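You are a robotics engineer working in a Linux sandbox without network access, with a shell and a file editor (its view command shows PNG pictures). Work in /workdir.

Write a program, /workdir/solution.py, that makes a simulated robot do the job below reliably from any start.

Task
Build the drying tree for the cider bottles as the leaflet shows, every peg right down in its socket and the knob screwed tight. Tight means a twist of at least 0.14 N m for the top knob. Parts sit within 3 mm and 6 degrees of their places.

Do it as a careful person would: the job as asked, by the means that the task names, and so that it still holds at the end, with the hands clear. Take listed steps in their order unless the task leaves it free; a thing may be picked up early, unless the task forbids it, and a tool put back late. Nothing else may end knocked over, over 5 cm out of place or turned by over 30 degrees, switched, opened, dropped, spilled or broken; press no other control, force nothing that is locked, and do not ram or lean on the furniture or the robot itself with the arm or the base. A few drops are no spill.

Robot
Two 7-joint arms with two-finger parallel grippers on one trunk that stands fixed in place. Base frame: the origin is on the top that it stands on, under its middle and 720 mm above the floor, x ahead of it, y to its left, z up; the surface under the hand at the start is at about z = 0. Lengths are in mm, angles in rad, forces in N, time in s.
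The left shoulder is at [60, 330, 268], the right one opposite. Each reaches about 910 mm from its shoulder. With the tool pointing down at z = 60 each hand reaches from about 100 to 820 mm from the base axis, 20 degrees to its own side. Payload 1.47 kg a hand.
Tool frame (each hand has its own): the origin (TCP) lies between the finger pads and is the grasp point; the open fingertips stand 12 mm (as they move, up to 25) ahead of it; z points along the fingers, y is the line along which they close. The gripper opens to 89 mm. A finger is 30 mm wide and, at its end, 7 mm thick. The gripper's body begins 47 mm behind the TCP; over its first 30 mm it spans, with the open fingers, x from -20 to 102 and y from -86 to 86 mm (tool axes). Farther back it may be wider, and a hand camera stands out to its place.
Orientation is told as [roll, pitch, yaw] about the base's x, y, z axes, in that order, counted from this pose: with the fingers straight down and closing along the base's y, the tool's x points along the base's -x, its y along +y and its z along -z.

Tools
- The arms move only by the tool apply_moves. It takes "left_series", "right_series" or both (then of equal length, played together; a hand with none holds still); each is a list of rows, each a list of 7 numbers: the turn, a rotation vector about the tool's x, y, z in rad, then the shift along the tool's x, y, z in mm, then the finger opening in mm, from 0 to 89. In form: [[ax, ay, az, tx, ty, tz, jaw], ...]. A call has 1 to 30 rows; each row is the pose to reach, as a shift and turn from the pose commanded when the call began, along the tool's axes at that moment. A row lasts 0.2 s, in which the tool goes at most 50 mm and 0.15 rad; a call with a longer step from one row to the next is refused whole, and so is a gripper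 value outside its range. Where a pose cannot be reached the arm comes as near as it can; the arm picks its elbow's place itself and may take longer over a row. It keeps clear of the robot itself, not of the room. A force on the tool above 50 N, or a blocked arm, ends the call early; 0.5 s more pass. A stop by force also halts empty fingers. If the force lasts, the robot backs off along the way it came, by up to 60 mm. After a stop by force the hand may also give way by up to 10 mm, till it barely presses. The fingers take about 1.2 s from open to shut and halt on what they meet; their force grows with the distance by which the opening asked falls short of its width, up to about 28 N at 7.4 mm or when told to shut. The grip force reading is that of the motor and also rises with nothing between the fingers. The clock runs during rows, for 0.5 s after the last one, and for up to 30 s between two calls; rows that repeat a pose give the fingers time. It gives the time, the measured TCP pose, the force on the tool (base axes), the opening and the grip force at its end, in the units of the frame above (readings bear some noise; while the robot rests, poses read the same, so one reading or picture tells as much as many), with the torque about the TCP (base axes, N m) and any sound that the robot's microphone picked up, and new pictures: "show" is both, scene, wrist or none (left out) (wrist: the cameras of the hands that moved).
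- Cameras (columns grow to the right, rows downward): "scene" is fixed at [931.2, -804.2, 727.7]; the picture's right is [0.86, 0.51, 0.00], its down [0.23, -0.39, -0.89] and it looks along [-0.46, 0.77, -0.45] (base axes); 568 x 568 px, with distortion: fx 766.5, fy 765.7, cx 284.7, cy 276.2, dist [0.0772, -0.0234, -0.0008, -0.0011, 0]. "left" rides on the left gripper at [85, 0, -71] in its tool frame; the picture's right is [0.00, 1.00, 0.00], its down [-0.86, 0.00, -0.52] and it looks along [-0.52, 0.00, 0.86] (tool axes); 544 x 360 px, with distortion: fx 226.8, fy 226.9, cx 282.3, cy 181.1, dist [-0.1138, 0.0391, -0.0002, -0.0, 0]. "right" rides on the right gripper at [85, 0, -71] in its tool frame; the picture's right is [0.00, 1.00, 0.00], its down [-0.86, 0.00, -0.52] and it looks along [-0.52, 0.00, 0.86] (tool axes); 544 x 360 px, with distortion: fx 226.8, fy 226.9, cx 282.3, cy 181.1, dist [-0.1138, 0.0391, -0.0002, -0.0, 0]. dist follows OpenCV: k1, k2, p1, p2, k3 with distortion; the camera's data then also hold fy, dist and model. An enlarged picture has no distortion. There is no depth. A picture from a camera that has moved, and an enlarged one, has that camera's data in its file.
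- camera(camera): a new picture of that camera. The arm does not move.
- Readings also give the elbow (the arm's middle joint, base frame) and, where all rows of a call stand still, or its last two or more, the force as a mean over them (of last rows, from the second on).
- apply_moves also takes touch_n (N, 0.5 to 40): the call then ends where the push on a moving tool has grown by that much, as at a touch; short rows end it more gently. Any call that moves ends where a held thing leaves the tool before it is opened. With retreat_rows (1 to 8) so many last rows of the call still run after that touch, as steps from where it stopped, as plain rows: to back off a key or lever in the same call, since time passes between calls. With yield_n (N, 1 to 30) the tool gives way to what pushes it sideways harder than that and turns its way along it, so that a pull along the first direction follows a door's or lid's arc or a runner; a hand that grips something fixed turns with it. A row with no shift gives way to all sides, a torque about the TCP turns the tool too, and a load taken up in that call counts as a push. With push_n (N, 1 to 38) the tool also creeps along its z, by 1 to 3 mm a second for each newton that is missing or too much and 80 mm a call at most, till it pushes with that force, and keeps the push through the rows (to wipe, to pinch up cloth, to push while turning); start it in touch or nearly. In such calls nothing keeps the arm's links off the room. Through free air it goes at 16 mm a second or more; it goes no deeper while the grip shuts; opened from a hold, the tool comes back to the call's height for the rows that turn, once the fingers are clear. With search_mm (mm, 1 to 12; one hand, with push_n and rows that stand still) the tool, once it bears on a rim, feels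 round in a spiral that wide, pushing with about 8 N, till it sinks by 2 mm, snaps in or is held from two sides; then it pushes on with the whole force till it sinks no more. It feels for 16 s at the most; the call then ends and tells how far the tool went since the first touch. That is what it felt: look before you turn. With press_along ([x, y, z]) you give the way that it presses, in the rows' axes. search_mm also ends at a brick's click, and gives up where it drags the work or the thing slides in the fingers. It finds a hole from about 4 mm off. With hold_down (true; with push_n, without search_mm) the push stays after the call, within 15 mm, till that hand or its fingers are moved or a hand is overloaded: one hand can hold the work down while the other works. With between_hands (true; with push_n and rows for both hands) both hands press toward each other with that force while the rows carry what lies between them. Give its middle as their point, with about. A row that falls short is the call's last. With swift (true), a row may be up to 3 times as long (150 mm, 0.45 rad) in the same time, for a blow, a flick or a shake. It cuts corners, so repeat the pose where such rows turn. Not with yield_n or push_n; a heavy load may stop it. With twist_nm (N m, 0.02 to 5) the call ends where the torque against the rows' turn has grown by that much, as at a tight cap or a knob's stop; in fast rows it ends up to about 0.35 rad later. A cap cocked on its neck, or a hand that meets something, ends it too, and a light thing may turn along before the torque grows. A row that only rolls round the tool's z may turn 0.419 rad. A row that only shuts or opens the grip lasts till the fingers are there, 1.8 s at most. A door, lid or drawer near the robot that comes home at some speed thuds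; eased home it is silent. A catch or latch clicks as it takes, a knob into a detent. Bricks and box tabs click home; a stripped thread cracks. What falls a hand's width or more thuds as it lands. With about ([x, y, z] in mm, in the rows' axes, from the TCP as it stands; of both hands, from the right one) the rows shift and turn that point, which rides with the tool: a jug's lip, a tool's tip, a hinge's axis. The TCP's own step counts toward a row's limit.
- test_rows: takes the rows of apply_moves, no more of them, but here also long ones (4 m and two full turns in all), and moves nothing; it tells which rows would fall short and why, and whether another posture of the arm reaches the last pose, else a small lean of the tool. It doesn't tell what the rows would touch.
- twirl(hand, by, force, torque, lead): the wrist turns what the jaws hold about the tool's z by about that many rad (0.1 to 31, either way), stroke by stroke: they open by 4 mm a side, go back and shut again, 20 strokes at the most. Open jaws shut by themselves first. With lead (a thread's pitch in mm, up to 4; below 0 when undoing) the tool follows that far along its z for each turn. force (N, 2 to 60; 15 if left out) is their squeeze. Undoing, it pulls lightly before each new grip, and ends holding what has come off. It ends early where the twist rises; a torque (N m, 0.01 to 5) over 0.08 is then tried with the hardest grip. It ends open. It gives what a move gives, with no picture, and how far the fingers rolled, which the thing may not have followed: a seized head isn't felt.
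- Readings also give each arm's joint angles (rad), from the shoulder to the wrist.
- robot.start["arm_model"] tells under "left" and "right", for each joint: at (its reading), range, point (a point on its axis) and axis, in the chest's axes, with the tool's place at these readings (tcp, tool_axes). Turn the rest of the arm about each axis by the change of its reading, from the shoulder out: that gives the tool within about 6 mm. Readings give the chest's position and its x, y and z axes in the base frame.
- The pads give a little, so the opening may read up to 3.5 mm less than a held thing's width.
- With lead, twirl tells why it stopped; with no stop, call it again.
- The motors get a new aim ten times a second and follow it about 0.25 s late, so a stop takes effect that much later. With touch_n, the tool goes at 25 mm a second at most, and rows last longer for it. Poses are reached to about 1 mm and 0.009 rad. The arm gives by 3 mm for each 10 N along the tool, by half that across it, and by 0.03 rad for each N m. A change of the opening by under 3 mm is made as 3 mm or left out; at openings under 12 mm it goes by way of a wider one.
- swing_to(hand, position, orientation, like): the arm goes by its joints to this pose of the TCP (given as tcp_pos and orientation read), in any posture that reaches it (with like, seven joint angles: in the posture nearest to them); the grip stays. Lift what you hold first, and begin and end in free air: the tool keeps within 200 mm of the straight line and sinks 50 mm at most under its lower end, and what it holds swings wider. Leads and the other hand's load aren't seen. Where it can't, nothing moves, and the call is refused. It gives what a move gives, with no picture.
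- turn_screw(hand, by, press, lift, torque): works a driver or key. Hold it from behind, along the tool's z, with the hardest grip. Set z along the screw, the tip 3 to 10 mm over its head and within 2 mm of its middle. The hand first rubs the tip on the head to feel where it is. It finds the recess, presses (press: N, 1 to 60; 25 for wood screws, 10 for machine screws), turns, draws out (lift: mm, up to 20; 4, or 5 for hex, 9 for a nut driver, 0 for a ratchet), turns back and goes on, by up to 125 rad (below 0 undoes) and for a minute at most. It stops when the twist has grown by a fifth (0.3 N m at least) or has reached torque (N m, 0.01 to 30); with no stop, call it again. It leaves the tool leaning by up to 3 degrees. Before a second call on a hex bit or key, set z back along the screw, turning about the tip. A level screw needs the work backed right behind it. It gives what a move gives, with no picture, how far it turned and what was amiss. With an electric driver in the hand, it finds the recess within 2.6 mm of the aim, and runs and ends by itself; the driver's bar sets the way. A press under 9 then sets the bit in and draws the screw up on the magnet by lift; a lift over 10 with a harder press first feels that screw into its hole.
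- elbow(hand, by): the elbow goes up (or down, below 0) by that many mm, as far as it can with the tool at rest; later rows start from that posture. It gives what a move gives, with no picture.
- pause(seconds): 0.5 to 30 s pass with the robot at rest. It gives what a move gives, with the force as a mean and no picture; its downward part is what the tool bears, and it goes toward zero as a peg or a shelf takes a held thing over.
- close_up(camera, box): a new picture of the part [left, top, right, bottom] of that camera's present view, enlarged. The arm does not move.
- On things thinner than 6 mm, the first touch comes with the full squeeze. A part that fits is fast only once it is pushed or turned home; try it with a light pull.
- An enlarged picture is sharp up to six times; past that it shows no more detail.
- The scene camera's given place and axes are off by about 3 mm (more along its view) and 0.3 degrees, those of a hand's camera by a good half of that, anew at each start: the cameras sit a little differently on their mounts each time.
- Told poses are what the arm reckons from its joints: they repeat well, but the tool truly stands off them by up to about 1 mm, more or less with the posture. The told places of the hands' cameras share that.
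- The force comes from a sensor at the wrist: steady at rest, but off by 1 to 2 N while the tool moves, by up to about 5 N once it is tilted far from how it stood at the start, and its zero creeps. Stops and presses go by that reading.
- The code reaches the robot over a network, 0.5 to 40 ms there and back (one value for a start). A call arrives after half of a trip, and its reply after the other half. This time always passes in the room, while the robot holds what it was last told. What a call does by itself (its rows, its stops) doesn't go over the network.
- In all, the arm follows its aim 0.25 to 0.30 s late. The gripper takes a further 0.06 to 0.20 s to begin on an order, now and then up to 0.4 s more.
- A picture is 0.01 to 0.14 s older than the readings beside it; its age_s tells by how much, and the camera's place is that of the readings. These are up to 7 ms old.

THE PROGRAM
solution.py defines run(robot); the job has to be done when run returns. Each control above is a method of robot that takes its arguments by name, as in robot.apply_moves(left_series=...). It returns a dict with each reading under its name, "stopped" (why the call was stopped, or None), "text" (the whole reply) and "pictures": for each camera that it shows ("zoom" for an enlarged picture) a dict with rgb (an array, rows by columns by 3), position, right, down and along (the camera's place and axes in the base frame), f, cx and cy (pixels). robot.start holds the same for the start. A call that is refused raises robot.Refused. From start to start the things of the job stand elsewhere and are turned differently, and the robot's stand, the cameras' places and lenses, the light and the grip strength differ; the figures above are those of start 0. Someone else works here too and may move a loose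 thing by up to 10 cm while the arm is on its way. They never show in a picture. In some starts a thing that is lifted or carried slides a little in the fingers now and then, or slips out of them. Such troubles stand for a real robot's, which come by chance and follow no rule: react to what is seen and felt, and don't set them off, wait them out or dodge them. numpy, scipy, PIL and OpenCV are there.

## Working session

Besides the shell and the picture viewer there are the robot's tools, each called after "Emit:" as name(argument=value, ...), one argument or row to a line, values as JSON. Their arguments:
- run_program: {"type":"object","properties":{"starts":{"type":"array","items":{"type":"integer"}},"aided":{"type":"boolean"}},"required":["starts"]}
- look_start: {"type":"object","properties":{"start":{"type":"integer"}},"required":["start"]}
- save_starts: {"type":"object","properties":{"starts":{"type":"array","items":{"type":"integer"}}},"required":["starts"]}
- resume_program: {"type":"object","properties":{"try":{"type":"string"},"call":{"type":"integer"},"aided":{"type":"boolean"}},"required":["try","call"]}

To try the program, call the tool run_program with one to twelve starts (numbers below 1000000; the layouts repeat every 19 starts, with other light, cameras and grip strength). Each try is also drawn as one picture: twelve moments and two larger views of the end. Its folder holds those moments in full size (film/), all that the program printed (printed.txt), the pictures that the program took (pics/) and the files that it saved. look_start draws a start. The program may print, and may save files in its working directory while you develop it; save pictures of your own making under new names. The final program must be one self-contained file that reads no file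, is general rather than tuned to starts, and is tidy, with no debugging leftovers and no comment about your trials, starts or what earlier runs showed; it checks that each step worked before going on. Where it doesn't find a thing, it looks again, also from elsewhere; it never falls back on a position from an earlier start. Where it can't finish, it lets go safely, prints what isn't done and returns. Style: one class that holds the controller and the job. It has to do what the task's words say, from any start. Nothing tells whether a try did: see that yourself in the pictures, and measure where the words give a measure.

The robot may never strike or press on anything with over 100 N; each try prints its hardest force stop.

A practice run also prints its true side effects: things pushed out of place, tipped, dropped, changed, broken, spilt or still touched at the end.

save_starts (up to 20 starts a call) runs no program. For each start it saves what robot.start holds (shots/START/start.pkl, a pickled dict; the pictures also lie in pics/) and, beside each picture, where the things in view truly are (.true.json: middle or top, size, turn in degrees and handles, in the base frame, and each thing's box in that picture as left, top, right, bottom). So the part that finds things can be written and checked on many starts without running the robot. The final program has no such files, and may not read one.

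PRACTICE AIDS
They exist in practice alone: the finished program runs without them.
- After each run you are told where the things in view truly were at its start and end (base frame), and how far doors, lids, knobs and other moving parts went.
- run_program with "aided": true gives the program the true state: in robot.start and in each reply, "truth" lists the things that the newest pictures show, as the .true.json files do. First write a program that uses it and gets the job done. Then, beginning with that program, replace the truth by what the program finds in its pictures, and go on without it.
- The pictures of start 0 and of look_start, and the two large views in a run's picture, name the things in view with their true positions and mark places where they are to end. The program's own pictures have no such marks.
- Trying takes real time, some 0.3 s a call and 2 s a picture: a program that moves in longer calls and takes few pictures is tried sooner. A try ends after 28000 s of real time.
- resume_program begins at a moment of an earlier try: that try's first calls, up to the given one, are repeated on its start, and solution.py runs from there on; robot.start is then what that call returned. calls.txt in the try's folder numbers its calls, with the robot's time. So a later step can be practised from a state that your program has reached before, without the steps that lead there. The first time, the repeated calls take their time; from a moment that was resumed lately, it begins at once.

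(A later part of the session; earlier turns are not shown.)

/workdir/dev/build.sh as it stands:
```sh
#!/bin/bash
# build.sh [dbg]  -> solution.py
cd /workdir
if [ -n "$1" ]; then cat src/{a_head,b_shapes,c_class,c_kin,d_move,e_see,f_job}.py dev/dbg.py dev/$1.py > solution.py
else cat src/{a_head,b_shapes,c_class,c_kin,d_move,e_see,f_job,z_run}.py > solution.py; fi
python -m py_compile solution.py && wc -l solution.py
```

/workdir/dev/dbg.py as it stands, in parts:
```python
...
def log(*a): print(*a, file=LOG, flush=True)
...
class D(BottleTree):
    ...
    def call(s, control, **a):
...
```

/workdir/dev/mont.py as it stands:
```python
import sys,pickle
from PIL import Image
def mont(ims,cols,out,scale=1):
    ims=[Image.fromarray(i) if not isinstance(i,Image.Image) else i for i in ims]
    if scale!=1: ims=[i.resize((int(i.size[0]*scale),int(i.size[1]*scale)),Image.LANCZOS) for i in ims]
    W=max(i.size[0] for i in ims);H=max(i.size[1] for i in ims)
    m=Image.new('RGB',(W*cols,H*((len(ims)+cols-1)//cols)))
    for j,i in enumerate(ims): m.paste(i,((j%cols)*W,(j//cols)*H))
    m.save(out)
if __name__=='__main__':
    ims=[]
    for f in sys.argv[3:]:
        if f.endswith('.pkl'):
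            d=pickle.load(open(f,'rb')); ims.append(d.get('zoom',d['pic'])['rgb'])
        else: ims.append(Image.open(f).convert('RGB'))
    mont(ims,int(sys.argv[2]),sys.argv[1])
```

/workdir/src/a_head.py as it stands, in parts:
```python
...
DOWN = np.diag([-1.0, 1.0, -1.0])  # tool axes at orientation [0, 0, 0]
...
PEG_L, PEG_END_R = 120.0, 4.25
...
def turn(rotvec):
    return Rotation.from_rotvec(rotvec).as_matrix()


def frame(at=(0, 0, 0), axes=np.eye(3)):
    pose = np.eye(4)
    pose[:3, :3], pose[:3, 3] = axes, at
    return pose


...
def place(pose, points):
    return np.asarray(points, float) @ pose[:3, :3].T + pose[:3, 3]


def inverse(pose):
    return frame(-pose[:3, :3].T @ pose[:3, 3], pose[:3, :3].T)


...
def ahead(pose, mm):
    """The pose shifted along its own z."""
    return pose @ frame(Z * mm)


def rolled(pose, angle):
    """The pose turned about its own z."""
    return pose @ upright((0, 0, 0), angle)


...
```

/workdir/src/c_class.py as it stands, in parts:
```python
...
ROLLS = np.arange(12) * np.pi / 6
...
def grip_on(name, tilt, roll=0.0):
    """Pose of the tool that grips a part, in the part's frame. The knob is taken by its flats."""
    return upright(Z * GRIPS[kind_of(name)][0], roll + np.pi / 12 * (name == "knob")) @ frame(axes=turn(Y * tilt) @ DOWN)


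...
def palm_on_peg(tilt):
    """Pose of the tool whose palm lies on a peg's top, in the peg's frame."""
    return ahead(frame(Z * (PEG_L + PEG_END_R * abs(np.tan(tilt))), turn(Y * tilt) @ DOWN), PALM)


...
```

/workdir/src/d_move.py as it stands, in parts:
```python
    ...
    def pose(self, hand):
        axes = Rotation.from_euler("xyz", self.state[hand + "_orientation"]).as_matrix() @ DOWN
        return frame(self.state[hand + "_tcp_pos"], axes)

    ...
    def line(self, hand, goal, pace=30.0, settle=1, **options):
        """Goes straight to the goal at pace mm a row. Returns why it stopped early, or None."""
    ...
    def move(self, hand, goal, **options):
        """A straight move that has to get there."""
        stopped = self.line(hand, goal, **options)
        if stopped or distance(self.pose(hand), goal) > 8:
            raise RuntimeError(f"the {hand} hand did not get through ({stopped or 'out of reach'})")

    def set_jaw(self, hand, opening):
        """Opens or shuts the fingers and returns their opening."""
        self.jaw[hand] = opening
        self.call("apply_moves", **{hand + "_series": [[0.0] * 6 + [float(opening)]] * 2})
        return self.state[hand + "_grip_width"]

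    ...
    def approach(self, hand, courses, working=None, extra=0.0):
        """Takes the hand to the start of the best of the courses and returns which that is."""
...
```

Emit:
resume_program(
  try="013_start2",
  call=284,
  aided=true,
)

```text
start 2: the program ran to its end; ended at 500 s after 15 calls; force stops 0; side effects: none; picture: runs/017_start2/film.png
truly, at the start (base frame, mm): drip dish middle [342.0, 107.0, 35.0], turned -143.0 degrees; red tier middle [294.0, -175.0, 68.0], turned -69.0 degrees; green tier middle [653.0, 153.0, 63.0], turned 165.0 degrees; bottle peg middle [150.0, -130.0, 66.0], turned 54.0 degrees; bottle peg middle [180.0, -88.0, 66.0], turned 54.0 degrees; bottle peg middle [211.0, -46.0, 66.0], turned 54.0 degrees; bottle peg middle [108.0, -99.0, 66.0], turned 54.0 degrees; bottle peg middle [138.0, -57.0, 66.0], turned 54.0 degrees; bottle peg middle [169.0, -15.0, 66.0], turned 54.0 degrees; bottle peg middle [523.0, 243.0, 66.0], turned 25.0 degrees; bottle peg middle [570.0, 266.0, 66.0], turned 25.0 degrees; bottle peg middle [617.0, 288.0, 66.0], turned 25.0 degrees; bottle peg middle [501.0, 290.0, 66.0], turned 25.0 degrees; bottle peg middle [548.0, 313.0, 66.0], turned 25.0 degrees; bottle peg middle [595.0, 335.0, 66.0], turned 25.0 degrees; top knob middle [695.0, 367.0, 18.0], turned 76.0 degrees
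truly, at the end (base frame, mm): drip dish middle [342.0, 107.0, 35.0], turned -143.0 degrees; red tier middle [342.0, 107.0, 118.0], turned -27.0 degrees; green tier middle [342.0, 107.0, 228.0], turned 119.0 degrees; bottle peg middle [149.0, -130.0, 66.0], turned 54.0 degrees; bottle peg middle [338.0, 171.0, 121.0], turned 158.0 degrees; bottle peg middle [210.0, -45.0, 66.0], turned 54.0 degrees; bottle peg middle [107.0, -99.0, 66.0], turned 54.0 degrees; bottle peg middle [398.0, 78.0, 122.0], turned 119.0 degrees; bottle peg middle [284.0, 136.0, 121.0], turned 63.0 degrees; bottle peg middle [345.0, 43.0, 121.0], turned -22.0 degrees; bottle peg middle [396.0, 142.0, 121.0], turned 34.0 degrees; bottle peg middle [617.0, 288.0, 66.0], turned 25.0 degrees; bottle peg middle [501.0, 290.0, 66.0], turned 25.0 degrees; bottle peg middle [548.0, 313.0, 66.0], turned 25.0 degrees; bottle peg middle [286.0, 72.0, 120.0], turned -63.0 degrees; top knob middle [342.0, 107.0, 305.0], turned -84.0 degrees
```

```bash
cd /workdir && grep -v "^left\|^right\|^chest\|^t:" runs/017_start2/log.txt | cut -c1-260; ls runs/017_start2/pics
```

```text
   q [ 0.67 -0.42  0.01  2.16  0.    1.39 -0.  ] elbow [3.9, 373.9, 557.1] R [-0.75 -0.41 -0.03  1.89 -0.01  1.67  0.01] [7.9, -284.0, 558.1] [300.4, -570.7, 419.6]
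  1 441.6 twirl l {'by': 2.8, 'force': 20, 'torque': 0.22, 'lead': 1.5} [340.1, 107.9, 326.1] [0.0, -0.011, -0.327] F [0.0, 0.1, -0.1] w 54.3 0.0 ['fingers rolled: 2.793', 'strokes: 2']
   q [ 1.   -0.44 -0.26  2.17 -0.12  1.39 -2.68] elbow [28.9, 402.9, 555.1] R [-0.75 -0.41 -0.03  1.89 -0.01  1.67  0.01] [7.9, -284.0, 558.1] [300.4, -570.7, 419.5]
fingers rolled: 2.793
strokes: 2
  2 458.4 twirl l {'by': 2.8, 'force': 20, 'torque': 0.22, 'lead': 1.5} [339.6, 107.9, 325.5] [0.005, -0.007, -1.028] F [0.0, 0.1, 0.0] w 54.3 0.1 ['fingers rolled: 2.793', 'strokes: 2']
   q [ 1.9  -0.77 -0.84  2.13 -0.55  1.57 -2.96] elbow [154.0, 486.0, 503.0] R [-0.75 -0.41 -0.03  1.89 -0.01  1.67  0.01] [7.9, -284.0, 558.1] [300.4, -570.6, 419.6]
fingers rolled: 2.793
strokes: 2
  3 482.5 twirl l {'by': 2.8, 'force': 20, 'torque': 0.22, 'lead': 1.5} [339.8, 107.9, 324.7] [0.012, -0.012, -0.675] F [0.0, 0.1, -0.3] w 54.3 0.1 ['fingers rolled: 2.793', 'strokes: 3']
   q [ 2.21 -1.04 -0.89  2.1  -0.78  1.79 -2.37] elbow [233.9, 496.0, 443.0] R [-0.75 -0.41 -0.03  1.89 -0.01  1.67  0.01] [7.9, -284.0, 558.1] [300.4, -570.7, 419.5]
fingers rolled: 2.793
strokes: 3
  5 484.7 apply l  [339.9, 107.8, 324.9] [0.002, -0.012, 0.124] F [-0.2, -0.1, -0.4] w 60.4 0.1 
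   q [ 2.05 -0.89 -0.89  2.12 -0.66  1.66 -1.7 ] elbow [190.0, 493.8, 478.9] R [-0.75 -0.41 -0.03  1.89 -0.01  1.67  0.01] [7.9, -284.0, 558.1] [300.4, -570.7, 419.5]
  6 486.8 apply l  [339.6, 108.4, 325.2] [-0.009, -0.007, 0.927] F [-0.3, 0.2, -0.4] w 60.4 0.0 
   q [ 1.86 -0.74 -0.82  2.14 -0.53  1.55 -1.03] elbow [145.0, 483.2, 509.0] R [-0.75 -0.41 -0.03  1.89 -0.01  1.67  0.01] [7.9, -284.0, 558.1] [300.4, -570.7, 419.5]
  7 489.0 apply l  [340.1, 108.4, 324.8] [-0.012, -0.001, 1.724] F [0.2, 0.2, -0.4] w 60.4 0.1 
   q [ 1.65 -0.61 -0.72  2.15 -0.4   1.48 -0.35] elbow [106.1, 463.1, 530.0] R [-0.75 -0.41 -0.03  1.89 -0.01  1.67  0.01] [7.9, -284.0, 558.1] [300.4, -570.7, 419.5]
  8 491.1 apply l  [339.8, 107.9, 325.2] [-0.009, 0.005, 2.524] F [-0.3, 0.2, -0.1] w 60.4 0.0 
   q [ 1.47 -0.53 -0.61  2.16 -0.31  1.44  0.35] elbow [78.0, 445.0, 542.1] R [-0.75 -0.41 -0.03  1.89 -0.01  1.67  0.01] [7.9, -284.0, 558.1] [300.4, -570.7, 419.5]
  9 493.3 apply l  [340.4, 108.2, 324.7] [-0.009, 0.003, 1.725] F [-0.2, 0.1, -0.4] w 60.4 0.1 
   q [ 1.66 -0.62 -0.73  2.15 -0.41  1.48 -0.35] elbow [107.8, 465.0, 529.1] R [-0.75 -0.41 -0.03  1.89 -0.01  1.67  0.01] [7.9, -284.0, 558.1] [300.4, -570.7, 419.5]
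  10 495.4 apply l  [340.1, 107.9, 325.1] [-0.01, -0.007, 0.925] F [-0.3, 0.0, -0.2] w 60.4 0.1 
   q [ 1.86 -0.74 -0.83  2.14 -0.53  1.55 -1.03] elbow [145.1, 482.9, 509.1] R [-0.75 -0.41 -0.03  1.89 -0.01  1.67  0.01] [7.9, -284.0, 558.1] [300.4, -570.7, 419.5]
  11 497.6 apply l  [340.2, 107.8, 325.0] [0.002, -0.012, 0.125] F [-0.1, 0.1, -0.5] w 60.4 0.0 
   q [ 2.04 -0.88 -0.89  2.12 -0.65  1.66 -1.7 ] elbow [190.0, 494.0, 479.9] R [-0.75 -0.41 -0.03  1.89 -0.01  1.67  0.01] [7.9, -284.0, 558.1] [300.4, -570.7, 419.5]
  12 499.7 apply l  [340.2, 107.8, 325.1] [0.004, -0.009, -0.674] F [-0.2, 0.2, -0.3] w 60.4 0.0 
   q [ 2.2  -1.04 -0.9   2.1  -0.77  1.78 -2.38] elbow [233.1, 496.9, 443.8] R [-0.75 -0.41 -0.03  1.89 -0.01  1.67  0.01] [7.9, -284.0, 558.1] [300.4, -570.7, 419.6]
326_left.json
326_left.png
327_right.json
327_right.png
332_scene.json
332_scene.png
341_scene.json
341_scene.png
```

```bash
cd /workdir; for r in 013_start2 013_start10 013_start13 013_start18; do echo $r; grep -n "press_home" runs/$r/log.txt | grep -v FAIL | awk '{printf "%s(%s %.2f %.1f) ", $1, $4, $7, $8}'; echo; done; grep -n "" runs/013_start2/log.txt | sed -n '/ 17[5-9] /,/ 185 /p' | cut -c1-200 | head -24
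```

```text
013_start2
126:89(left 0.00 0.0) 172:118(right 0.01 3.0) 220:150(left 0.00 0.0) 264:179(left 0.00 19.0) 308:208(left 0.01 18.7) 352:237(left 0.01 1.8) 463:309(left 0.01 0.0) 507:337(left -0.00 0.0) 551:366(left 0.01 0.0) 595:395(left -0.00 0.8) 637:422(left 0.01 0.4) 679:449(left 0.02 1.0) 
013_start10
126:89(left 0.30 0.3) 170:118(left -0.01 0.0) 214:147(left -0.01 18.1) 258:175(right -0.00 16.0) 304:205(left 0.01 18.2) 346:232(left 0.01 11.3) 482:322(left 0.01 0.1) 524:349(left 0.30 0.0) 573:379(right -0.00 0.0) 619:409(left 0.01 0.0) 667:441(right 0.01 0.0) 713:471(left 0.01 17.1) 
013_start13
127:89(left -0.80 0.7) 169:114(left -0.00 0.0) 217:145(right 0.00 0.0) 265:177(left -0.00 15.7) 307:204(left 0.01 0.6) 374:244(left 0.01 0.0) 
013_start18
125:87(left 0.29 16.4) 171:117(right 0.01 0.2) 217:147(left -0.01 0.0) 261:176(left 0.00 1.2) 303:203(left 0.01 0.7) 345:230(left 0.02 1.3) 
254:  175 274.0 apply l  [428.3, 175.0, 188.1] [0.337, -0.518, -3.093] F [-0.3, 0.0, 0.0] w 12.0 27.9 
255:  176 load peg 2 True shares [0.81 0.81] slid [0.13 0.04 0.3 ] [-0.01  0.06  0.  ] err [-1.93 -0.76  0.03] yaw  tilt 34.9/35
256:  176 measure red True share 0.86 [340.84 106.85  50.25] yaw 37.8 moved [ 0.18 -0.21 -0.16] err [-1.22 -0.19 -0.25] yaw -0.2 tilt 0.1/0
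257:  177 275.4 apply l  [427.8, 173.9, 188.1] [0.337, -0.518, -3.093] F [-0.2, 0.1, 0.0] w 12.0 28.2 
258:177 t=275.4 insert left peg 2 12
259:177 t=275.4 lower left peg 2 12
260:  178 278.8 apply l {'touch_n': 12} [420.6, 168.3, 174.1] [0.338, -0.513, -3.089] F [0.3, 0.3, -0.7] w 12.0 28.0 ['stopped in row 14 (left hand): TOUCH']
261:  short 19.0
262:  short 19.0
263:  179 280.1 apply l  [420.7, 168.3, 174.0] [0.338, -0.522, -3.091] F [0.0, 0.0, 0.0] w 23.6 0.1 
264:179 t=280.1 press_home left peg 2 0.0015271565667620624 18.960236309527545
265:  180 280.9 apply l  [417.8, 166.7, 169.6] [0.33, -0.522, -3.093] F [0.1, 0.2, 0.0] w 23.6 0.0 
266:  181 284.0 apply l {'touch_n': 10} [407.3, 157.1, 147.2] [0.342, -0.51, -3.093] F [-0.1, 0.0, 0.0] w 23.6 0.1 ['stopped in row 13 (left hand): TOUCH']
267:  182 286.6 apply l {'push_n': 38} [403.3, 149.7, 128.6] [0.342, -0.482, -3.077] F [16.8, 13.9, 30.5] w 23.6 0.0 
268:  183 287.9 apply l  [396.5, 150.2, 132.4] [0.333, -0.522, -3.098] F [13.0, 8.6, 22.7] w 23.6 0.0 
269:  184 289.2 apply l {'touch_n': 2.5} [397.8, 150.5, 132.8] [0.335, -0.518, -3.097] F [0.8, 0.7, 1.6] w 23.6 0.1 ['stopped in row 4 (left hand): TOUCH']
270:  185 290.5 apply l  [435.9, 181.4, 201.5] [0.333, -0.52, -3.094] F [-0.2, 0.0, -0.1] w 23.6 0.1 
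```

```bash
cd /workdir && grep -n " 20[6-8] " runs/013_start2/log.txt | cut -c1-150 && cat > dev/x4.py <<'EOF'
def run(robot):
    j = D(robot, state='013_start2/state156.pkl'); h = 'left'; t = robot.start['t']; j.at_work = h
    j.parts['peg 2'] = ('red', frame(Z * -500))
    peg = j.pose(h) @ inverse(grip_on('peg', 0))
    def depth():
        T = [x for x in j.state['truth'] if x['name'] == 'bottle peg']
        x = min(T, key=lambda x: np.linalg.norm(place(peg, Z * 50) - x['centre'])); return x['centre'], x['tilt']
    def look(): j.call('camera', camera='scene'); log('   true', depth(), [(x['name'], x['centre'], x['yaw'], x['tilt']) for x in j.state['truth'] if x['name'] in ('red tier', 'drip dish')])
    if t < 276:
        j.jaw[h] = 0; p0 = j.pose(h)
        j.line(h, ahead(p0, 13), pace=3)
        for k in range(18):
            j.line(h, ahead(j.pose(h), 0), pace=3) if 0 else None
            rows = [[0, 0, 0, 0, 0, 1, 0], [0, 0, 0, 0, 0, 2, 0], [0, 0, 0, 0, 0, 2, 0], [0, 0, 0, 0, 0, 2, 0]]
            r = j.call('apply_moves', left_series=rows); log('   in %.1f' % ((inverse(p0) @ j.pose(h))[2, 3] - 8), 'Ftool', j.pose(h)[:3, :3].T @ r['left_contact_force'])
        look(); return
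    j.set_jaw(h, 24); j.move(h, ahead(j.pose(h), -70))
    mode = 'edge' if t < 279.5 else 'palm' if t < 281 else 'tip'
    seat = ahead(peg, -19)
    if mode == 'palm': tools = [palm_on_peg(b) for b in (-0.6, 0.6)]
    elif mode == 'edge': tools = [frame(Z * PEG_L, turn(Y * b) @ DOWN) @ frame((np.sign(b) * 14, 0, -25)) for b in (-0.6, 0.6)]
    else: tools = [frame(Z * PEG_L, DOWN) @ frame((0, 0, -25))]
    ways = [(rolled(seat, r), g) for r in ROLLS for g in tools if mode == 'tip' or (rolled(seat, r) @ g)[2, 2] < -0.97]
    if mode != 'palm': j.set_jaw(h, 0)
    s, g = ways[j.approach(h, [[ahead(ahead(s, 30) @ g, -70), ahead(s, 30) @ g, s @ g] for s, g in ways], 'peg 2')]
    height = lambda: (inverse(s) @ j.pose(h) @ inverse(g))[:3, 3]
    j.move(h, ahead(s, 30) @ g)
    j.line(h, ahead(s, -6) @ g, pace=2, touch_n=4); log('  height', height()); j.call('camera', camera=h); look()
    for f in (16, 22, 28, 38):
        j.line(h, j.pose(h), settle=9, push_n=f, press_along=(-g[2, :3]).tolist()); log('  height', height(), 'Fpeg', s[:3, :3].T @ j.state[h + '_contact_force']); look()
    j.call('camera', camera=h)
    j.line(h, j.pose(h) @ frame(g[2, :3] * 35), pace=5); j.move(h, ahead(s, 25) @ g)
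    j.line(h, ahead(s, -6) @ g, pace=2, touch_n=3); log('  height', height()); look()
EOF
dev/build.sh x4
```

```text
301:  206 319.7 apply l  [353.6, -0.7, 188.8] [-0.003, -0.601, 1.698] F [0.1, 0.2, -0.1] w 12.0 27.9 
304:  207 323.1 apply l {'touch_n': 12} [353.2, 8.6, 174.0] [-0.007, -0.594, 1.695] F [-0.5, 1.7, -1.7] w 12.0 27.6 ['stopped in row 15 (left hand): T
307:  208 324.5 apply l  [353.4, 7.6, 175.1] [-0.005, -0.593, 1.695] F [-0.2, 0.1, 0.0] w 23.6 0.1 
1271 solution.py
```

Emit:
resume_program(
  try="013_start2",
  call=177,
  aided=true,
)

```text
start 2: the program ran to its end; ended at 302 s after 22 calls; force stops 0; side effects: tree peg8 is still touched; picture: runs/018_start2/film.png
truly, at the start (base frame, mm): drip dish middle [342.0, 107.0, 35.0], turned -143.0 degrees; red tier middle [294.0, -175.0, 68.0], turned -69.0 degrees; green tier middle [653.0, 153.0, 63.0], turned 165.0 degrees; bottle peg middle [150.0, -130.0, 66.0], turned 54.0 degrees; bottle peg middle [180.0, -88.0, 66.0], turned 54.0 degrees; bottle peg middle [211.0, -46.0, 66.0], turned 54.0 degrees; bottle peg middle [108.0, -99.0, 66.0], turned 54.0 degrees; bottle peg middle [138.0, -57.0, 66.0], turned 54.0 degrees; bottle peg middle [169.0, -15.0, 66.0], turned 54.0 degrees; bottle peg middle [523.0, 243.0, 66.0], turned 25.0 degrees; bottle peg middle [570.0, 266.0, 66.0], turned 25.0 degrees; bottle peg middle [617.0, 288.0, 66.0], turned 25.0 degrees; bottle peg middle [501.0, 290.0, 66.0], turned 25.0 degrees; bottle peg middle [548.0, 313.0, 66.0], turned 25.0 degrees; bottle peg middle [595.0, 335.0, 66.0], turned 25.0 degrees; top knob middle [695.0, 367.0, 18.0], turned 76.0 degrees
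truly, at the end (base frame, mm): drip dish middle [342.0, 107.0, 35.0], turned -143.0 degrees; red tier middle [342.0, 107.0, 118.0], turned -24.0 degrees; green tier middle [653.0, 153.0, 63.0], turned 165.0 degrees; bottle peg middle [149.0, -130.0, 66.0], turned 54.0 degrees; bottle peg middle [334.0, 171.0, 121.0], turned 162.0 degrees; bottle peg middle [210.0, -46.0, 66.0], turned 54.0 degrees; bottle peg middle [107.0, -99.0, 66.0], turned 54.0 degrees; bottle peg middle [138.0, -57.0, 66.0], turned 54.0 degrees; bottle peg middle [283.0, 132.0, 122.0], turned 67.0 degrees; bottle peg middle [523.0, 243.0, 66.0], turned 25.0 degrees; bottle peg middle [394.0, 145.0, 120.0], turned 38.0 degrees; bottle peg middle [617.0, 288.0, 66.0], turned 25.0 degrees; bottle peg middle [501.0, 290.0, 66.0], turned 25.0 degrees; bottle peg middle [548.0, 313.0, 66.0], turned 25.0 degrees; bottle peg middle [288.0, 68.0, 121.0], turned -59.0 degrees; top knob middle [695.0, 367.0, 18.0], turned 76.0 degrees
```

Emit:
resume_program(
  try="013_start2",
  call=178,
  aided=true,
)

```text
start 2: the program ran to its end; ended at 309 s after 23 calls; force stops 0; side effects: none; picture: runs/019_start2/film.png
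truly, at the start (base frame, mm): drip dish middle [342.0, 107.0, 35.0], turned -143.0 degrees; red tier middle [294.0, -175.0, 68.0], turned -69.0 degrees; green tier middle [653.0, 153.0, 63.0], turned 165.0 degrees; bottle peg middle [150.0, -130.0, 66.0], turned 54.0 degrees; bottle peg middle [180.0, -88.0, 66.0], turned 54.0 degrees; bottle peg middle [211.0, -46.0, 66.0], turned 54.0 degrees; bottle peg middle [108.0, -99.0, 66.0], turned 54.0 degrees; bottle peg middle [138.0, -57.0, 66.0], turned 54.0 degrees; bottle peg middle [169.0, -15.0, 66.0], turned 54.0 degrees; bottle peg middle [523.0, 243.0, 66.0], turned 25.0 degrees; bottle peg middle [570.0, 266.0, 66.0], turned 25.0 degrees; bottle peg middle [617.0, 288.0, 66.0], turned 25.0 degrees; bottle peg middle [501.0, 290.0, 66.0], turned 25.0 degrees; bottle peg middle [548.0, 313.0, 66.0], turned 25.0 degrees; bottle peg middle [595.0, 335.0, 66.0], turned 25.0 degrees; top knob middle [695.0, 367.0, 18.0], turned 76.0 degrees
truly, at the end (base frame, mm): drip dish middle [342.0, 107.0, 35.0], turned -143.0 degrees; red tier middle [341.0, 107.0, 118.0], turned -23.0 degrees; green tier middle [653.0, 153.0, 63.0], turned 165.0 degrees; bottle peg middle [149.0, -130.0, 66.0], turned 54.0 degrees; bottle peg middle [333.0, 170.0, 121.0], turned 162.0 degrees; bottle peg middle [210.0, -46.0, 66.0], turned 54.0 degrees; bottle peg middle [107.0, -99.0, 66.0], turned 54.0 degrees; bottle peg middle [138.0, -57.0, 66.0], turned 54.0 degrees; bottle peg middle [282.0, 132.0, 121.0], turned 67.0 degrees; bottle peg middle [523.0, 243.0, 66.0], turned 25.0 degrees; bottle peg middle [449.0, 201.0, 25.0], turned -45.0 degrees; bottle peg middle [617.0, 288.0, 66.0], turned 25.0 degrees; bottle peg middle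 [501.0, 290.0, 66.0], turned 25.0 degrees; bottle peg middle [548.0, 313.0, 66.0], turned 25.0 degrees; bottle peg middle [288.0, 68.0, 120.0], turned -59.0 degrees; top knob middle [695.0, 367.0, 18.0], turned 76.0 degrees
```

Emit:
resume_program(
  try="013_start2",
  call=179,
  aided=true,
)

```text
start 2: the program ran to its end; ended at 306 s after 22 calls; force stops 0; side effects: tree peg8 is still touched; picture: runs/020_start2/film.png
truly, at the start (base frame, mm): drip dish middle [342.0, 107.0, 35.0], turned -143.0 degrees; red tier middle [294.0, -175.0, 68.0], turned -69.0 degrees; green tier middle [653.0, 153.0, 63.0], turned 165.0 degrees; bottle peg middle [150.0, -130.0, 66.0], turned 54.0 degrees; bottle peg middle [180.0, -88.0, 66.0], turned 54.0 degrees; bottle peg middle [211.0, -46.0, 66.0], turned 54.0 degrees; bottle peg middle [108.0, -99.0, 66.0], turned 54.0 degrees; bottle peg middle [138.0, -57.0, 66.0], turned 54.0 degrees; bottle peg middle [169.0, -15.0, 66.0], turned 54.0 degrees; bottle peg middle [523.0, 243.0, 66.0], turned 25.0 degrees; bottle peg middle [570.0, 266.0, 66.0], turned 25.0 degrees; bottle peg middle [617.0, 288.0, 66.0], turned 25.0 degrees; bottle peg middle [501.0, 290.0, 66.0], turned 25.0 degrees; bottle peg middle [548.0, 313.0, 66.0], turned 25.0 degrees; bottle peg middle [595.0, 335.0, 66.0], turned 25.0 degrees; top knob middle [695.0, 367.0, 18.0], turned 76.0 degrees
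truly, at the end (base frame, mm): drip dish middle [342.0, 107.0, 35.0], turned -143.0 degrees; red tier middle [342.0, 107.0, 118.0], turned -23.0 degrees; green tier middle [653.0, 153.0, 63.0], turned 165.0 degrees; bottle peg middle [149.0, -130.0, 66.0], turned 54.0 degrees; bottle peg middle [333.0, 170.0, 121.0], turned 162.0 degrees; bottle peg middle [210.0, -46.0, 66.0], turned 54.0 degrees; bottle peg middle [107.0, -99.0, 66.0], turned 54.0 degrees; bottle peg middle [138.0, -57.0, 66.0], turned 54.0 degrees; bottle peg middle [283.0, 132.0, 121.0], turned 67.0 degrees; bottle peg middle [523.0, 243.0, 66.0], turned 25.0 degrees; bottle peg middle [394.0, 145.0, 121.0], turned 39.0 degrees; bottle peg middle [617.0, 288.0, 66.0], turned 25.0 degrees; bottle peg middle [501.0, 290.0, 66.0], turned 25.0 degrees; bottle peg middle [548.0, 313.0, 66.0], turned 25.0 degrees; bottle peg middle [288.0, 68.0, 120.0], turned -58.0 degrees; top knob middle [695.0, 367.0, 18.0], turned 76.0 degrees
```

Emit:
resume_program(
  try="013_start2",
  call=208,
  aided=true,
)

```text
start 2: the program ran to its end; ended at 351 s after 23 calls; force stops 0; side effects: tree peg7 is still touched; picture: runs/021_start2/film.png
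truly, at the start (base frame, mm): drip dish middle [342.0, 107.0, 35.0], turned -143.0 degrees; red tier middle [294.0, -175.0, 68.0], turned -69.0 degrees; green tier middle [653.0, 153.0, 63.0], turned 165.0 degrees; bottle peg middle [150.0, -130.0, 66.0], turned 54.0 degrees; bottle peg middle [180.0, -88.0, 66.0], turned 54.0 degrees; bottle peg middle [211.0, -46.0, 66.0], turned 54.0 degrees; bottle peg middle [108.0, -99.0, 66.0], turned 54.0 degrees; bottle peg middle [138.0, -57.0, 66.0], turned 54.0 degrees; bottle peg middle [169.0, -15.0, 66.0], turned 54.0 degrees; bottle peg middle [523.0, 243.0, 66.0], turned 25.0 degrees; bottle peg middle [570.0, 266.0, 66.0], turned 25.0 degrees; bottle peg middle [617.0, 288.0, 66.0], turned 25.0 degrees; bottle peg middle [501.0, 290.0, 66.0], turned 25.0 degrees; bottle peg middle [548.0, 313.0, 66.0], turned 25.0 degrees; bottle peg middle [595.0, 335.0, 66.0], turned 25.0 degrees; top knob middle [695.0, 367.0, 18.0], turned 76.0 degrees
truly, at the end (base frame, mm): drip dish middle [342.0, 107.0, 35.0], turned -143.0 degrees; red tier middle [342.0, 107.0, 118.0], turned -23.0 degrees; green tier middle [653.0, 153.0, 63.0], turned 165.0 degrees; bottle peg middle [149.0, -130.0, 66.0], turned 54.0 degrees; bottle peg middle [210.0, -46.0, 66.0], turned 54.0 degrees; bottle peg middle [107.0, -99.0, 66.0], turned 54.0 degrees; bottle peg middle [138.0, -57.0, 66.0], turned 54.0 degrees; bottle peg middle [283.0, 133.0, 121.0], turned 67.0 degrees; bottle peg middle [349.0, 43.0, 121.0], turned -18.0 degrees; bottle peg middle [394.0, 146.0, 121.0], turned 38.0 degrees; bottle peg middle [617.0, 288.0, 66.0], turned 25.0 degrees; bottle peg middle [501.0, 290.0, 66.0], turned 25.0 degrees; bottle peg middle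 [548.0, 313.0, 66.0], turned 25.0 degrees; bottle peg middle [288.0, 69.0, 120.0], turned -59.0 degrees; top knob middle [695.0, 367.0, 18.0], turned 76.0 degrees; peg rack middle [159.0, -72.0, 15.0], turned 54.0 degrees
```

```bash
cd /workdir && grep " in " runs/018_start2/log.txt | cut -c1-80; for r in 019 020 021; do echo == $r; grep -v "swing\|travel" runs/${r}_start2/log.txt | sed 's/red tier/red/; s/drip dish/dish/' | cut -c1-200; done
```

```text
   in 4.7 Ftool [-1.24 -0.4  -4.76]
   in 4.9 Ftool [-1.52 -0.44 -6.68]
   in 5.8 Ftool [-1.15 -0.06 -7.86]
   in 6.8 Ftool [-0.89 -0.28 -9.2 ]
   in 7.7 Ftool [ -1.54  -0.56 -10.76]
   in 8.6 Ftool [ -1.4   -0.33 -12.46]
   in 10.5 Ftool [ -1.56  -0.67 -12.47]
   in 12.5 Ftool [ -1.15   0.21 -12.66]
   in 14.6 Ftool [ -0.96  -0.57 -12.66]
   in 16.1 Ftool [ -0.72   0.11 -12.58]
   in 18.8 Ftool [ -1.15  -0.61 -12.82]
   in 20.2 Ftool [ -1.41  -0.16 -12.63]
   in 22.5 Ftool [ -0.77  -0.39 -12.47]
   in 24.3 Ftool [ -1.04   0.28 -12.83]
   in 26.5 Ftool [ -0.29  -0.31 -12.37]
   in 27.9 Ftool [ -0.53  -0.06 -12.5 ]
   in 28.7 Ftool [ -1.24  -1.4  -14.98]
   in 28.8 Ftool [ -1.33  -0.78 -18.82]
== 019
  1 280.2 apply l  [420.9, 168.5, 174.0] [0.339, -0.522, -3.091] F [-0.2, -0.1, 0.2] w 23.6 0.1 
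  2 281.6 apply l  [452.2, 193.7, 231.7] [0.339, -0.522, -3.091] F [0.0, -0.4, 0.1] w 23.6 0.1 
  3 282.9 apply l  [452.2, 193.8, 231.6] [0.339, -0.522, -3.091] F [-0.4, 0.0, -0.2] w 0.0 22.8 
  5 286.0 apply l  [443.5, 186.3, 220.1] [-0.002, -0.005, -2.473] F [-0.1, 0.1, 0.3] w 0.0 22.9 
  6 290.4 apply l {'touch_n': 4} [427.7, 174.0, 191.3] [0.005, -0.01, -2.473] F [-0.4, 0.2, 0.2] w 0.0 23.2 
  height [ 0.52  0.07 -5.38]
   true ([411.0, 160.0, 127.0], 49) [('dish', [342.0, 107.0, 35.0], -143.0, 0), ('red', [344.0, 109.0, 119.0], -24.0, 3)]
  9 293.0 apply l {'push_n': 16} [410.5, 158.9, 162.2] [0.012, -0.002, -2.482] F [-1.3, -0.5, 7.0] w 0.0 21.8 
  height [  1.54   1.24 -42.31] Fpeg [ 5.08 -0.37  5.  ]
   true ([414.0, 162.0, 123.0], 53) [('dish', [342.0, 107.0, 35.0], -143.0, 0), ('red', [346.0, 110.0, 119.0], -24.0, 5)]
  11 295.6 apply l {'push_n': 22} [397.9, 145.3, 139.9] [0.019, 0.005, -2.482] F [-1.3, -1.5, 14.8] w 0.0 22.2 
  height [  2.84   4.87 -71.05] Fpeg [10.04  0.45 11.05]
   true ([420.0, 163.0, 116.0], 61) [('dish', [342.0, 107.0, 35.0], -143.0, 0), ('red', [348.0, 111.0, 120.0], -24.0, 7)]
  13 298.2 apply l {'push_n': 28} [391.0, 140.8, 122.4] [0.021, 0.011, -2.471] F [3.9, 12.9, 25.6] w 0.0 22.2 
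  height [ -1.3    5.17 -90.06] Fpeg [ 5.53 -7.57 27.37]
   true ([426.0, 168.0, 93.0], 89) [('dish', [342.0, 107.0, 35.0], -143.0, 0), ('red', [347.0, 109.0, 119.0], -24.0, 6)]
  15 300.8 apply l {'push_n': 38} [391.0, 140.4, 122.3] [0.024, 0.018, -2.468] F [6.5, 19.3, 34.1] w 0.0 22.0 
  height [ -2.2    6.09 -90.24] Fpeg [  5.46 -10.94  37.79]
   true ([426.0, 167.0, 94.0], 89) [('dish', [342.0, 107.0, 35.0], -143.0, 0), ('red', [347.0, 109.0, 119.0], -24.0, 6)]
  18 303.0 apply l  [395.4, 147.9, 131.9] [0.01, -0.007, -2.479] F [0.0, 0.3, -0.1] w 0.0 23.2 
  19 304.6 apply l  [442.1, 184.9, 217.2] [0.004, -0.009, -2.47] F [-0.2, 0.3, -0.2] w 0.0 22.6 
  20 308.7 apply l {'touch_n': 3} [427.4, 173.9, 190.0] [0.007, 0.0, -2.478] F [0.1, 0.3, 0.1] w 0.0 22.6 
  height [-1.45 -0.21 -6.59]
   true ([333.0, 170.0, 121.0], 35) [('dish', [342.0, 107.0, 35.0], -143.0, 0), ('red', [341.0, 107.0, 118.0], -23.0, 0)]
== 020
  1 281.2 apply l  [420.8, 168.5, 174.0] [0.339, -0.522, -3.091] F [-0.1, 0.3, 0.3] w 23.6 0.0 
  2 282.5 apply l  [451.4, 193.6, 231.8] [0.339, -0.522, -3.091] F [-0.2, 0.1, 0.1] w 23.6 0.0 
  4 286.4 apply l  [433.6, 178.8, 150.9] [0.0, -0.012, -2.477] F [-0.1, 0.3, 0.0] w 23.6 0.0 
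  5 288.9 apply l {'touch_n': 4} [427.4, 173.5, 140.8] [0.004, -0.016, -2.475] F [0.4, 0.3, 0.4] w 23.6 0.1 ['stopped in row 10 (left hand): TOUCH']
  height [ 0.51  0.34 16.95]
   true ([402.0, 153.0, 136.0], 36) [('dish', [342.0, 107.0, 35.0], -143.0, 0), ('red', [341.0, 107.0, 118.0], -24.0, 0)]
  8 291.5 apply l {'push_n': 16} [424.4, 168.8, 134.4] [0.014, -0.019, -2.471] F [5.5, 4.3, 10.6] w 23.6 0.0 
  height [1.38 3.01 8.77] Fpeg [ 0.4   0.02 12.69]
   true ([399.0, 149.0, 130.0], 36) [('dish', [342.0, 107.0, 35.0], -143.0, 0), ('red', [341.0, 107.0, 118.0], -23.0, 0)]
  10 294.1 apply l {'push_n': 22} [420.0, 163.3, 124.0] [0.023, -0.021, -2.468] F [9.1, 8.1, 18.1] w 23.6 0.1 
  height [ 1.16  5.33 -3.62] Fpeg [ 0.48 -0.74 21.8 ]
   true ([394.0, 145.0, 120.0], 36) [('dish', [342.0, 107.0, 35.0], -143.0, 0), ('red', [341.0, 107.0, 118.0], -24.0, 0)]
  12 296.7 apply l {'push_n': 28} [421.5, 161.5, 123.6] [0.026, -0.024, -2.466] F [11.2, 10.4, 23.4] w 23.6 0.1 
  height [ 1.12  7.98 -3.82] Fpeg [ 1.03 -1.26 27.9 ]
   true ([395.0, 144.0, 120.0], 36) [('dish', [342.0, 107.0, 35.0], -143.0, 0), ('red', [342.0, 107.0, 118.0], -24.0, 1)]
  14 299.3 apply l {'push_n': 38} [422.2, 159.4, 123.9] [0.037, -0.026, -2.463] F [16.0, 14.4, 32.2] w 23.6 0.0 
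  height [ 2.07 10.88 -3.93] Fpeg [ 0.99 -1.43 38.69]
   true ([395.0, 143.0, 120.0], 36) [('dish', [342.0, 107.0, 35.0], -143.0, 0), ('red', [342.0, 107.0, 118.0], -24.0, 1)]
  17 301.5 apply l  [421.2, 169.9, 131.1] [0.002, -0.016, -2.475] F [-0.1, 0.1, 0.1] w 23.6 0.2 
  18 302.5 apply l  [431.6, 175.9, 147.0] [0.002, -0.016, -2.475] F [-0.1, 0.2, -0.1] w 23.6 0.1 
  19 306.3 apply l {'touch_n': 3} [419.7, 166.9, 125.3] [0.002, -0.017, -2.475] F [0.0, 0.7, 0.9] w 23.6 0.1 ['stopped in row 16 (left hand): TOUCH']
  height [-0.05  0.66 -1.53]
   true ([394.0, 145.0, 121.0], 36) [('dish', [342.0, 107.0, 35.0], -143.0, 0), ('red', [342.0, 107.0, 118.0], -23.0, 0)]
== 021
  1 325.5 apply l  [353.4, 7.8, 175.2] [-0.007, -0.594, 1.694] F [0.0, 0.2, 0.0] w 23.6 0.0 
  2 326.9 apply l  [357.9, -31.0, 232.9] [-0.005, -0.594, 1.695] F [0.1, 0.3, -0.3] w 23.6 0.0 
  3 328.2 apply l  [358.0, -30.9, 232.9] [-0.005, -0.594, 1.695] F [0.1, 0.3, -0.2] w 0.0 22.0 
  5 331.5 apply l  [357.2, -20.5, 217.4] [-0.005, -0.594, 1.695] F [-0.1, 0.3, 0.0] w 0.0 22.1 
  6 334.0 apply l {'touch_n': 4} [356.2, -13.2, 206.5] [-0.005, -0.593, 1.696] F [0.1, 0.1, 0.4] w 0.0 22.5 ['stopped in row 10 (left hand): TOUCH']
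  height [-0.08 -0.28 16.79]
   true ([351.0, 33.0, 136.0], 34) [('dish', [342.0, 107.0, 35.0], -143.0, 0), ('red', [342.0, 107.0, 118.0], -23.0, 0)]
  9 336.6 apply l {'push_n': 16} [354.9, -8.7, 198.3] [-0.011, -0.583, 1.695] F [0.9, -6.9, 10.4] w 0.0 21.8 
  height [-2.27 -0.46  7.42] Fpeg [ 0.04 -0.1  12.51]
   true ([350.0, 38.0, 128.0], 35) [('dish', [342.0, 107.0, 35.0], -143.0, 0), ('red', [342.0, 107.0, 118.0], -23.0, 0)]
  11 339.2 apply l {'push_n': 22} [354.1, -4.5, 190.5] [-0.014, -0.574, 1.695] F [0.9, -12.4, 19.2] w 0.0 21.7 
  height [-4.4  -0.57 -1.41] Fpeg [ 0.43  0.53 22.86]
   true ([349.0, 43.0, 120.0], 36) [('dish', [342.0, 107.0, 35.0], -143.0, 0), ('red', [342.0, 107.0, 118.0], -23.0, 0)]
  13 341.8 apply l {'push_n': 28} [354.2, -4.8, 190.2] [-0.017, -0.569, 1.695] F [1.9, -15.3, 23.5] w 0.0 22.0 
  height [-5.55 -1.07 -1.46] Fpeg [ 0.35 -0.13 28.1 ]
   true ([349.0, 43.0, 120.0], 36) [('dish', [342.0, 107.0, 35.0], -143.0, 0), ('red', [342.0, 107.0, 118.0], -23.0, 1)]
  15 344.4 apply l {'push_n': 38} [354.2, -5.1, 189.6] [-0.021, -0.558, 1.693] F [2.4, -20.5, 31.4] w 0.0 22.3 
  height [-7.73 -1.77 -1.74] Fpeg [ 0.43 -0.03 37.57]
   true ([349.0, 42.0, 120.0], 36) [('dish', [342.0, 107.0, 35.0], -143.0, 0), ('red', [342.0, 106.0, 118.0], -23.0, 1)]
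  18 346.6 apply l  [355.0, -7.4, 197.8] [-0.005, -0.593, 1.695] F [0.2, 0.3, -0.1] w 0.0 22.8 
  19 347.6 apply l  [356.9, -17.9, 213.3] [-0.005, -0.591, 1.695] F [0.1, 0.1, -0.2] w 0.0 22.8 
  20 351.4 apply l {'touch_n': 3} [354.7, -3.2, 191.1] [-0.005, -0.593, 1.697] F [0.2, 0.0, 0.5] w 0.0 22.8 ['stopped in row 16 (left hand): TOUCH']
  height [-0.3   0.14 -1.62]
   true ([349.0, 43.0, 121.0], 35) [('dish', [342.0, 107.0, 35.0], -143.0, 0), ('red', [342.0, 107.0, 118.0], -23.0, 0)]
```

```bash
cd /workdir
df -h /workdir | tail -1; grep -h "load peg" runs/013_start*/log.txt | awk '{print}' | cut -c1-140 | awk -F'slid' '{split($2,a,/[\[\] ]+/); m=0; for(i=2;i<8;i++){v=a[i]<0?-a[i]:a[i]; if(v>m)m=v}; if(m>1.6)print}' | head -20; grep -l "" runs/013_start*/log.txt; grep -n "load peg" runs/013_start13/log.txt | cut -c1-130
```

```text
/dev/vda        252G  2.1G   80G   3% /
  228 load peg 8 True shares [0.63 0.78] slid [2.08 0.17 2.13] [-0.25 -2.76 -0.03] err [-1.15 -0.25 -2.58] yaw  tilt 37.5/35
  230 load peg 8 True shares [0.67 0.8 ] slid [-6.78  0.26 -1.03] [ 0.01  6.87 -0.03] err [-1.19 -0.85 -1.14] yaw  tilt 29.1/33
  239 load peg 8 True shares [0.49 0.78] slid [ 3.94  0.43 -1.69] [ 0.11 -5.27 -0.02] err [-1.11 -1.61 -0.09] yaw  tilt 39.5/40
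runs/013_start10/log.txt
runs/013_start13/log.txt
runs/013_start18/log.txt
runs/013_start2/log.txt
115:  84 load peg 5 True shares [0.81 0.83] slid [-0.38  0.8   0.06] [ 0.04  0.01 -0.16] err [ 0.73 -0.19  0.94] yaw  tilt 34.7/35
118:  86 load peg 5 True shares [0.81 0.87] slid [0.01 0.36 0.08] [ 0.02  0.21 -0.08] err [ 0.33 -0.7   1.56] yaw  tilt 35.2/36
157:  109 load peg 0 True shares [0.74 0.77] slid [-0.14  0.57  0.28] [-0.13 -0.12 -0.01] err [-0.58 -2.03 -0.17] yaw  tilt 34.6/3
160:  111 load peg 0 True shares [0.77 0.69] slid [-0.16 -0.01 -0.01] [-0.07  0.04  0.  ] err [-0.15 -1.99 -0.19] yaw  tilt 35.0/3
205:  140 load peg 6 True shares [0.78 0.84] slid [-0.65 -0.25 -0.26] [ 0.09 -0.09  0.  ] err [-0.91 -0.34 -0.54] yaw  tilt 34.8/3
208:  142 load peg 6 True shares [0.75 0.82] slid [ 0.13 -0.1  -0.12] [ 0.15 -0.02  0.01] err [-0.88 -0.18 -0.04] yaw  tilt 35.2/3
253:  172 load peg 3 True shares [0.76 0.78] slid [ 0.78  0.48 -0.66] [-0.01  0.14  0.  ] err [-0.96 -0.18  0.22] yaw  tilt 35.0/3
256:  174 load peg 3 True shares [0.75 0.69] slid [ 0.37  0.15 -0.56] [ 0.14 -0.23  0.  ] err [-0.18 -1.36  0.43] yaw  tilt 35.0/3
295:  199 load peg 2 True shares [0.79 0.79] slid [ 1.14  0.59 -0.91] [ 0.08 -0.29  0.01] err [ 0.27 -1.08  1.05] yaw  tilt 35.5/3
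298:  201 load peg 2 True shares [0.79 0.73] slid [ 0.36  0.29 -0.19] [ 0.13 -0.39  0.01] err [ 1.14 -1.12  0.45] yaw  tilt 35.4/3
339:  228 load peg 8 True shares [0.63 0.78] slid [2.08 0.17 2.13] [-0.25 -2.76 -0.03] err [-1.15 -0.25 -2.58] yaw  tilt 37.5/35
342:  230 load peg 8 True shares [0.67 0.8 ] slid [-6.78  0.26 -1.03] [ 0.01  6.87 -0.03] err [-1.19 -0.85 -1.14] yaw  tilt 29.1/3
345:  232 load peg 8 True shares [0.63 0.67] slid [-0.81  0.05  0.21] [-0.1   0.7   0.03] err [-1.71 -1.27 -0.16] yaw  tilt 34.5/3
362:  239 load peg 8 True shares [0.49 0.78] slid [ 3.94  0.43 -1.69] [ 0.11 -5.27 -0.02] err [-1.11 -1.61 -0.09] yaw  tilt 39.5/4
365:  241 load peg 8 True shares [0.78 0.75] slid [ 0.2  -0.35 -0.09] [-0.05 -0.02  0.01] err [-0.7  -0.6   0.07] yaw  tilt 35.1/3
```

```bash
cd /workdir && cd runs/013_start13 && python ../../dev/mont.py ../../tmp/m.png 2 v228_peg8.jpg v230_peg8.jpg v199_peg2.jpg v201_peg2.jpg && ls pics | tail -5
```

```text
267_zoom.png
275_zoom.json
275_zoom.png
277_zoom.json
277_zoom.png
```

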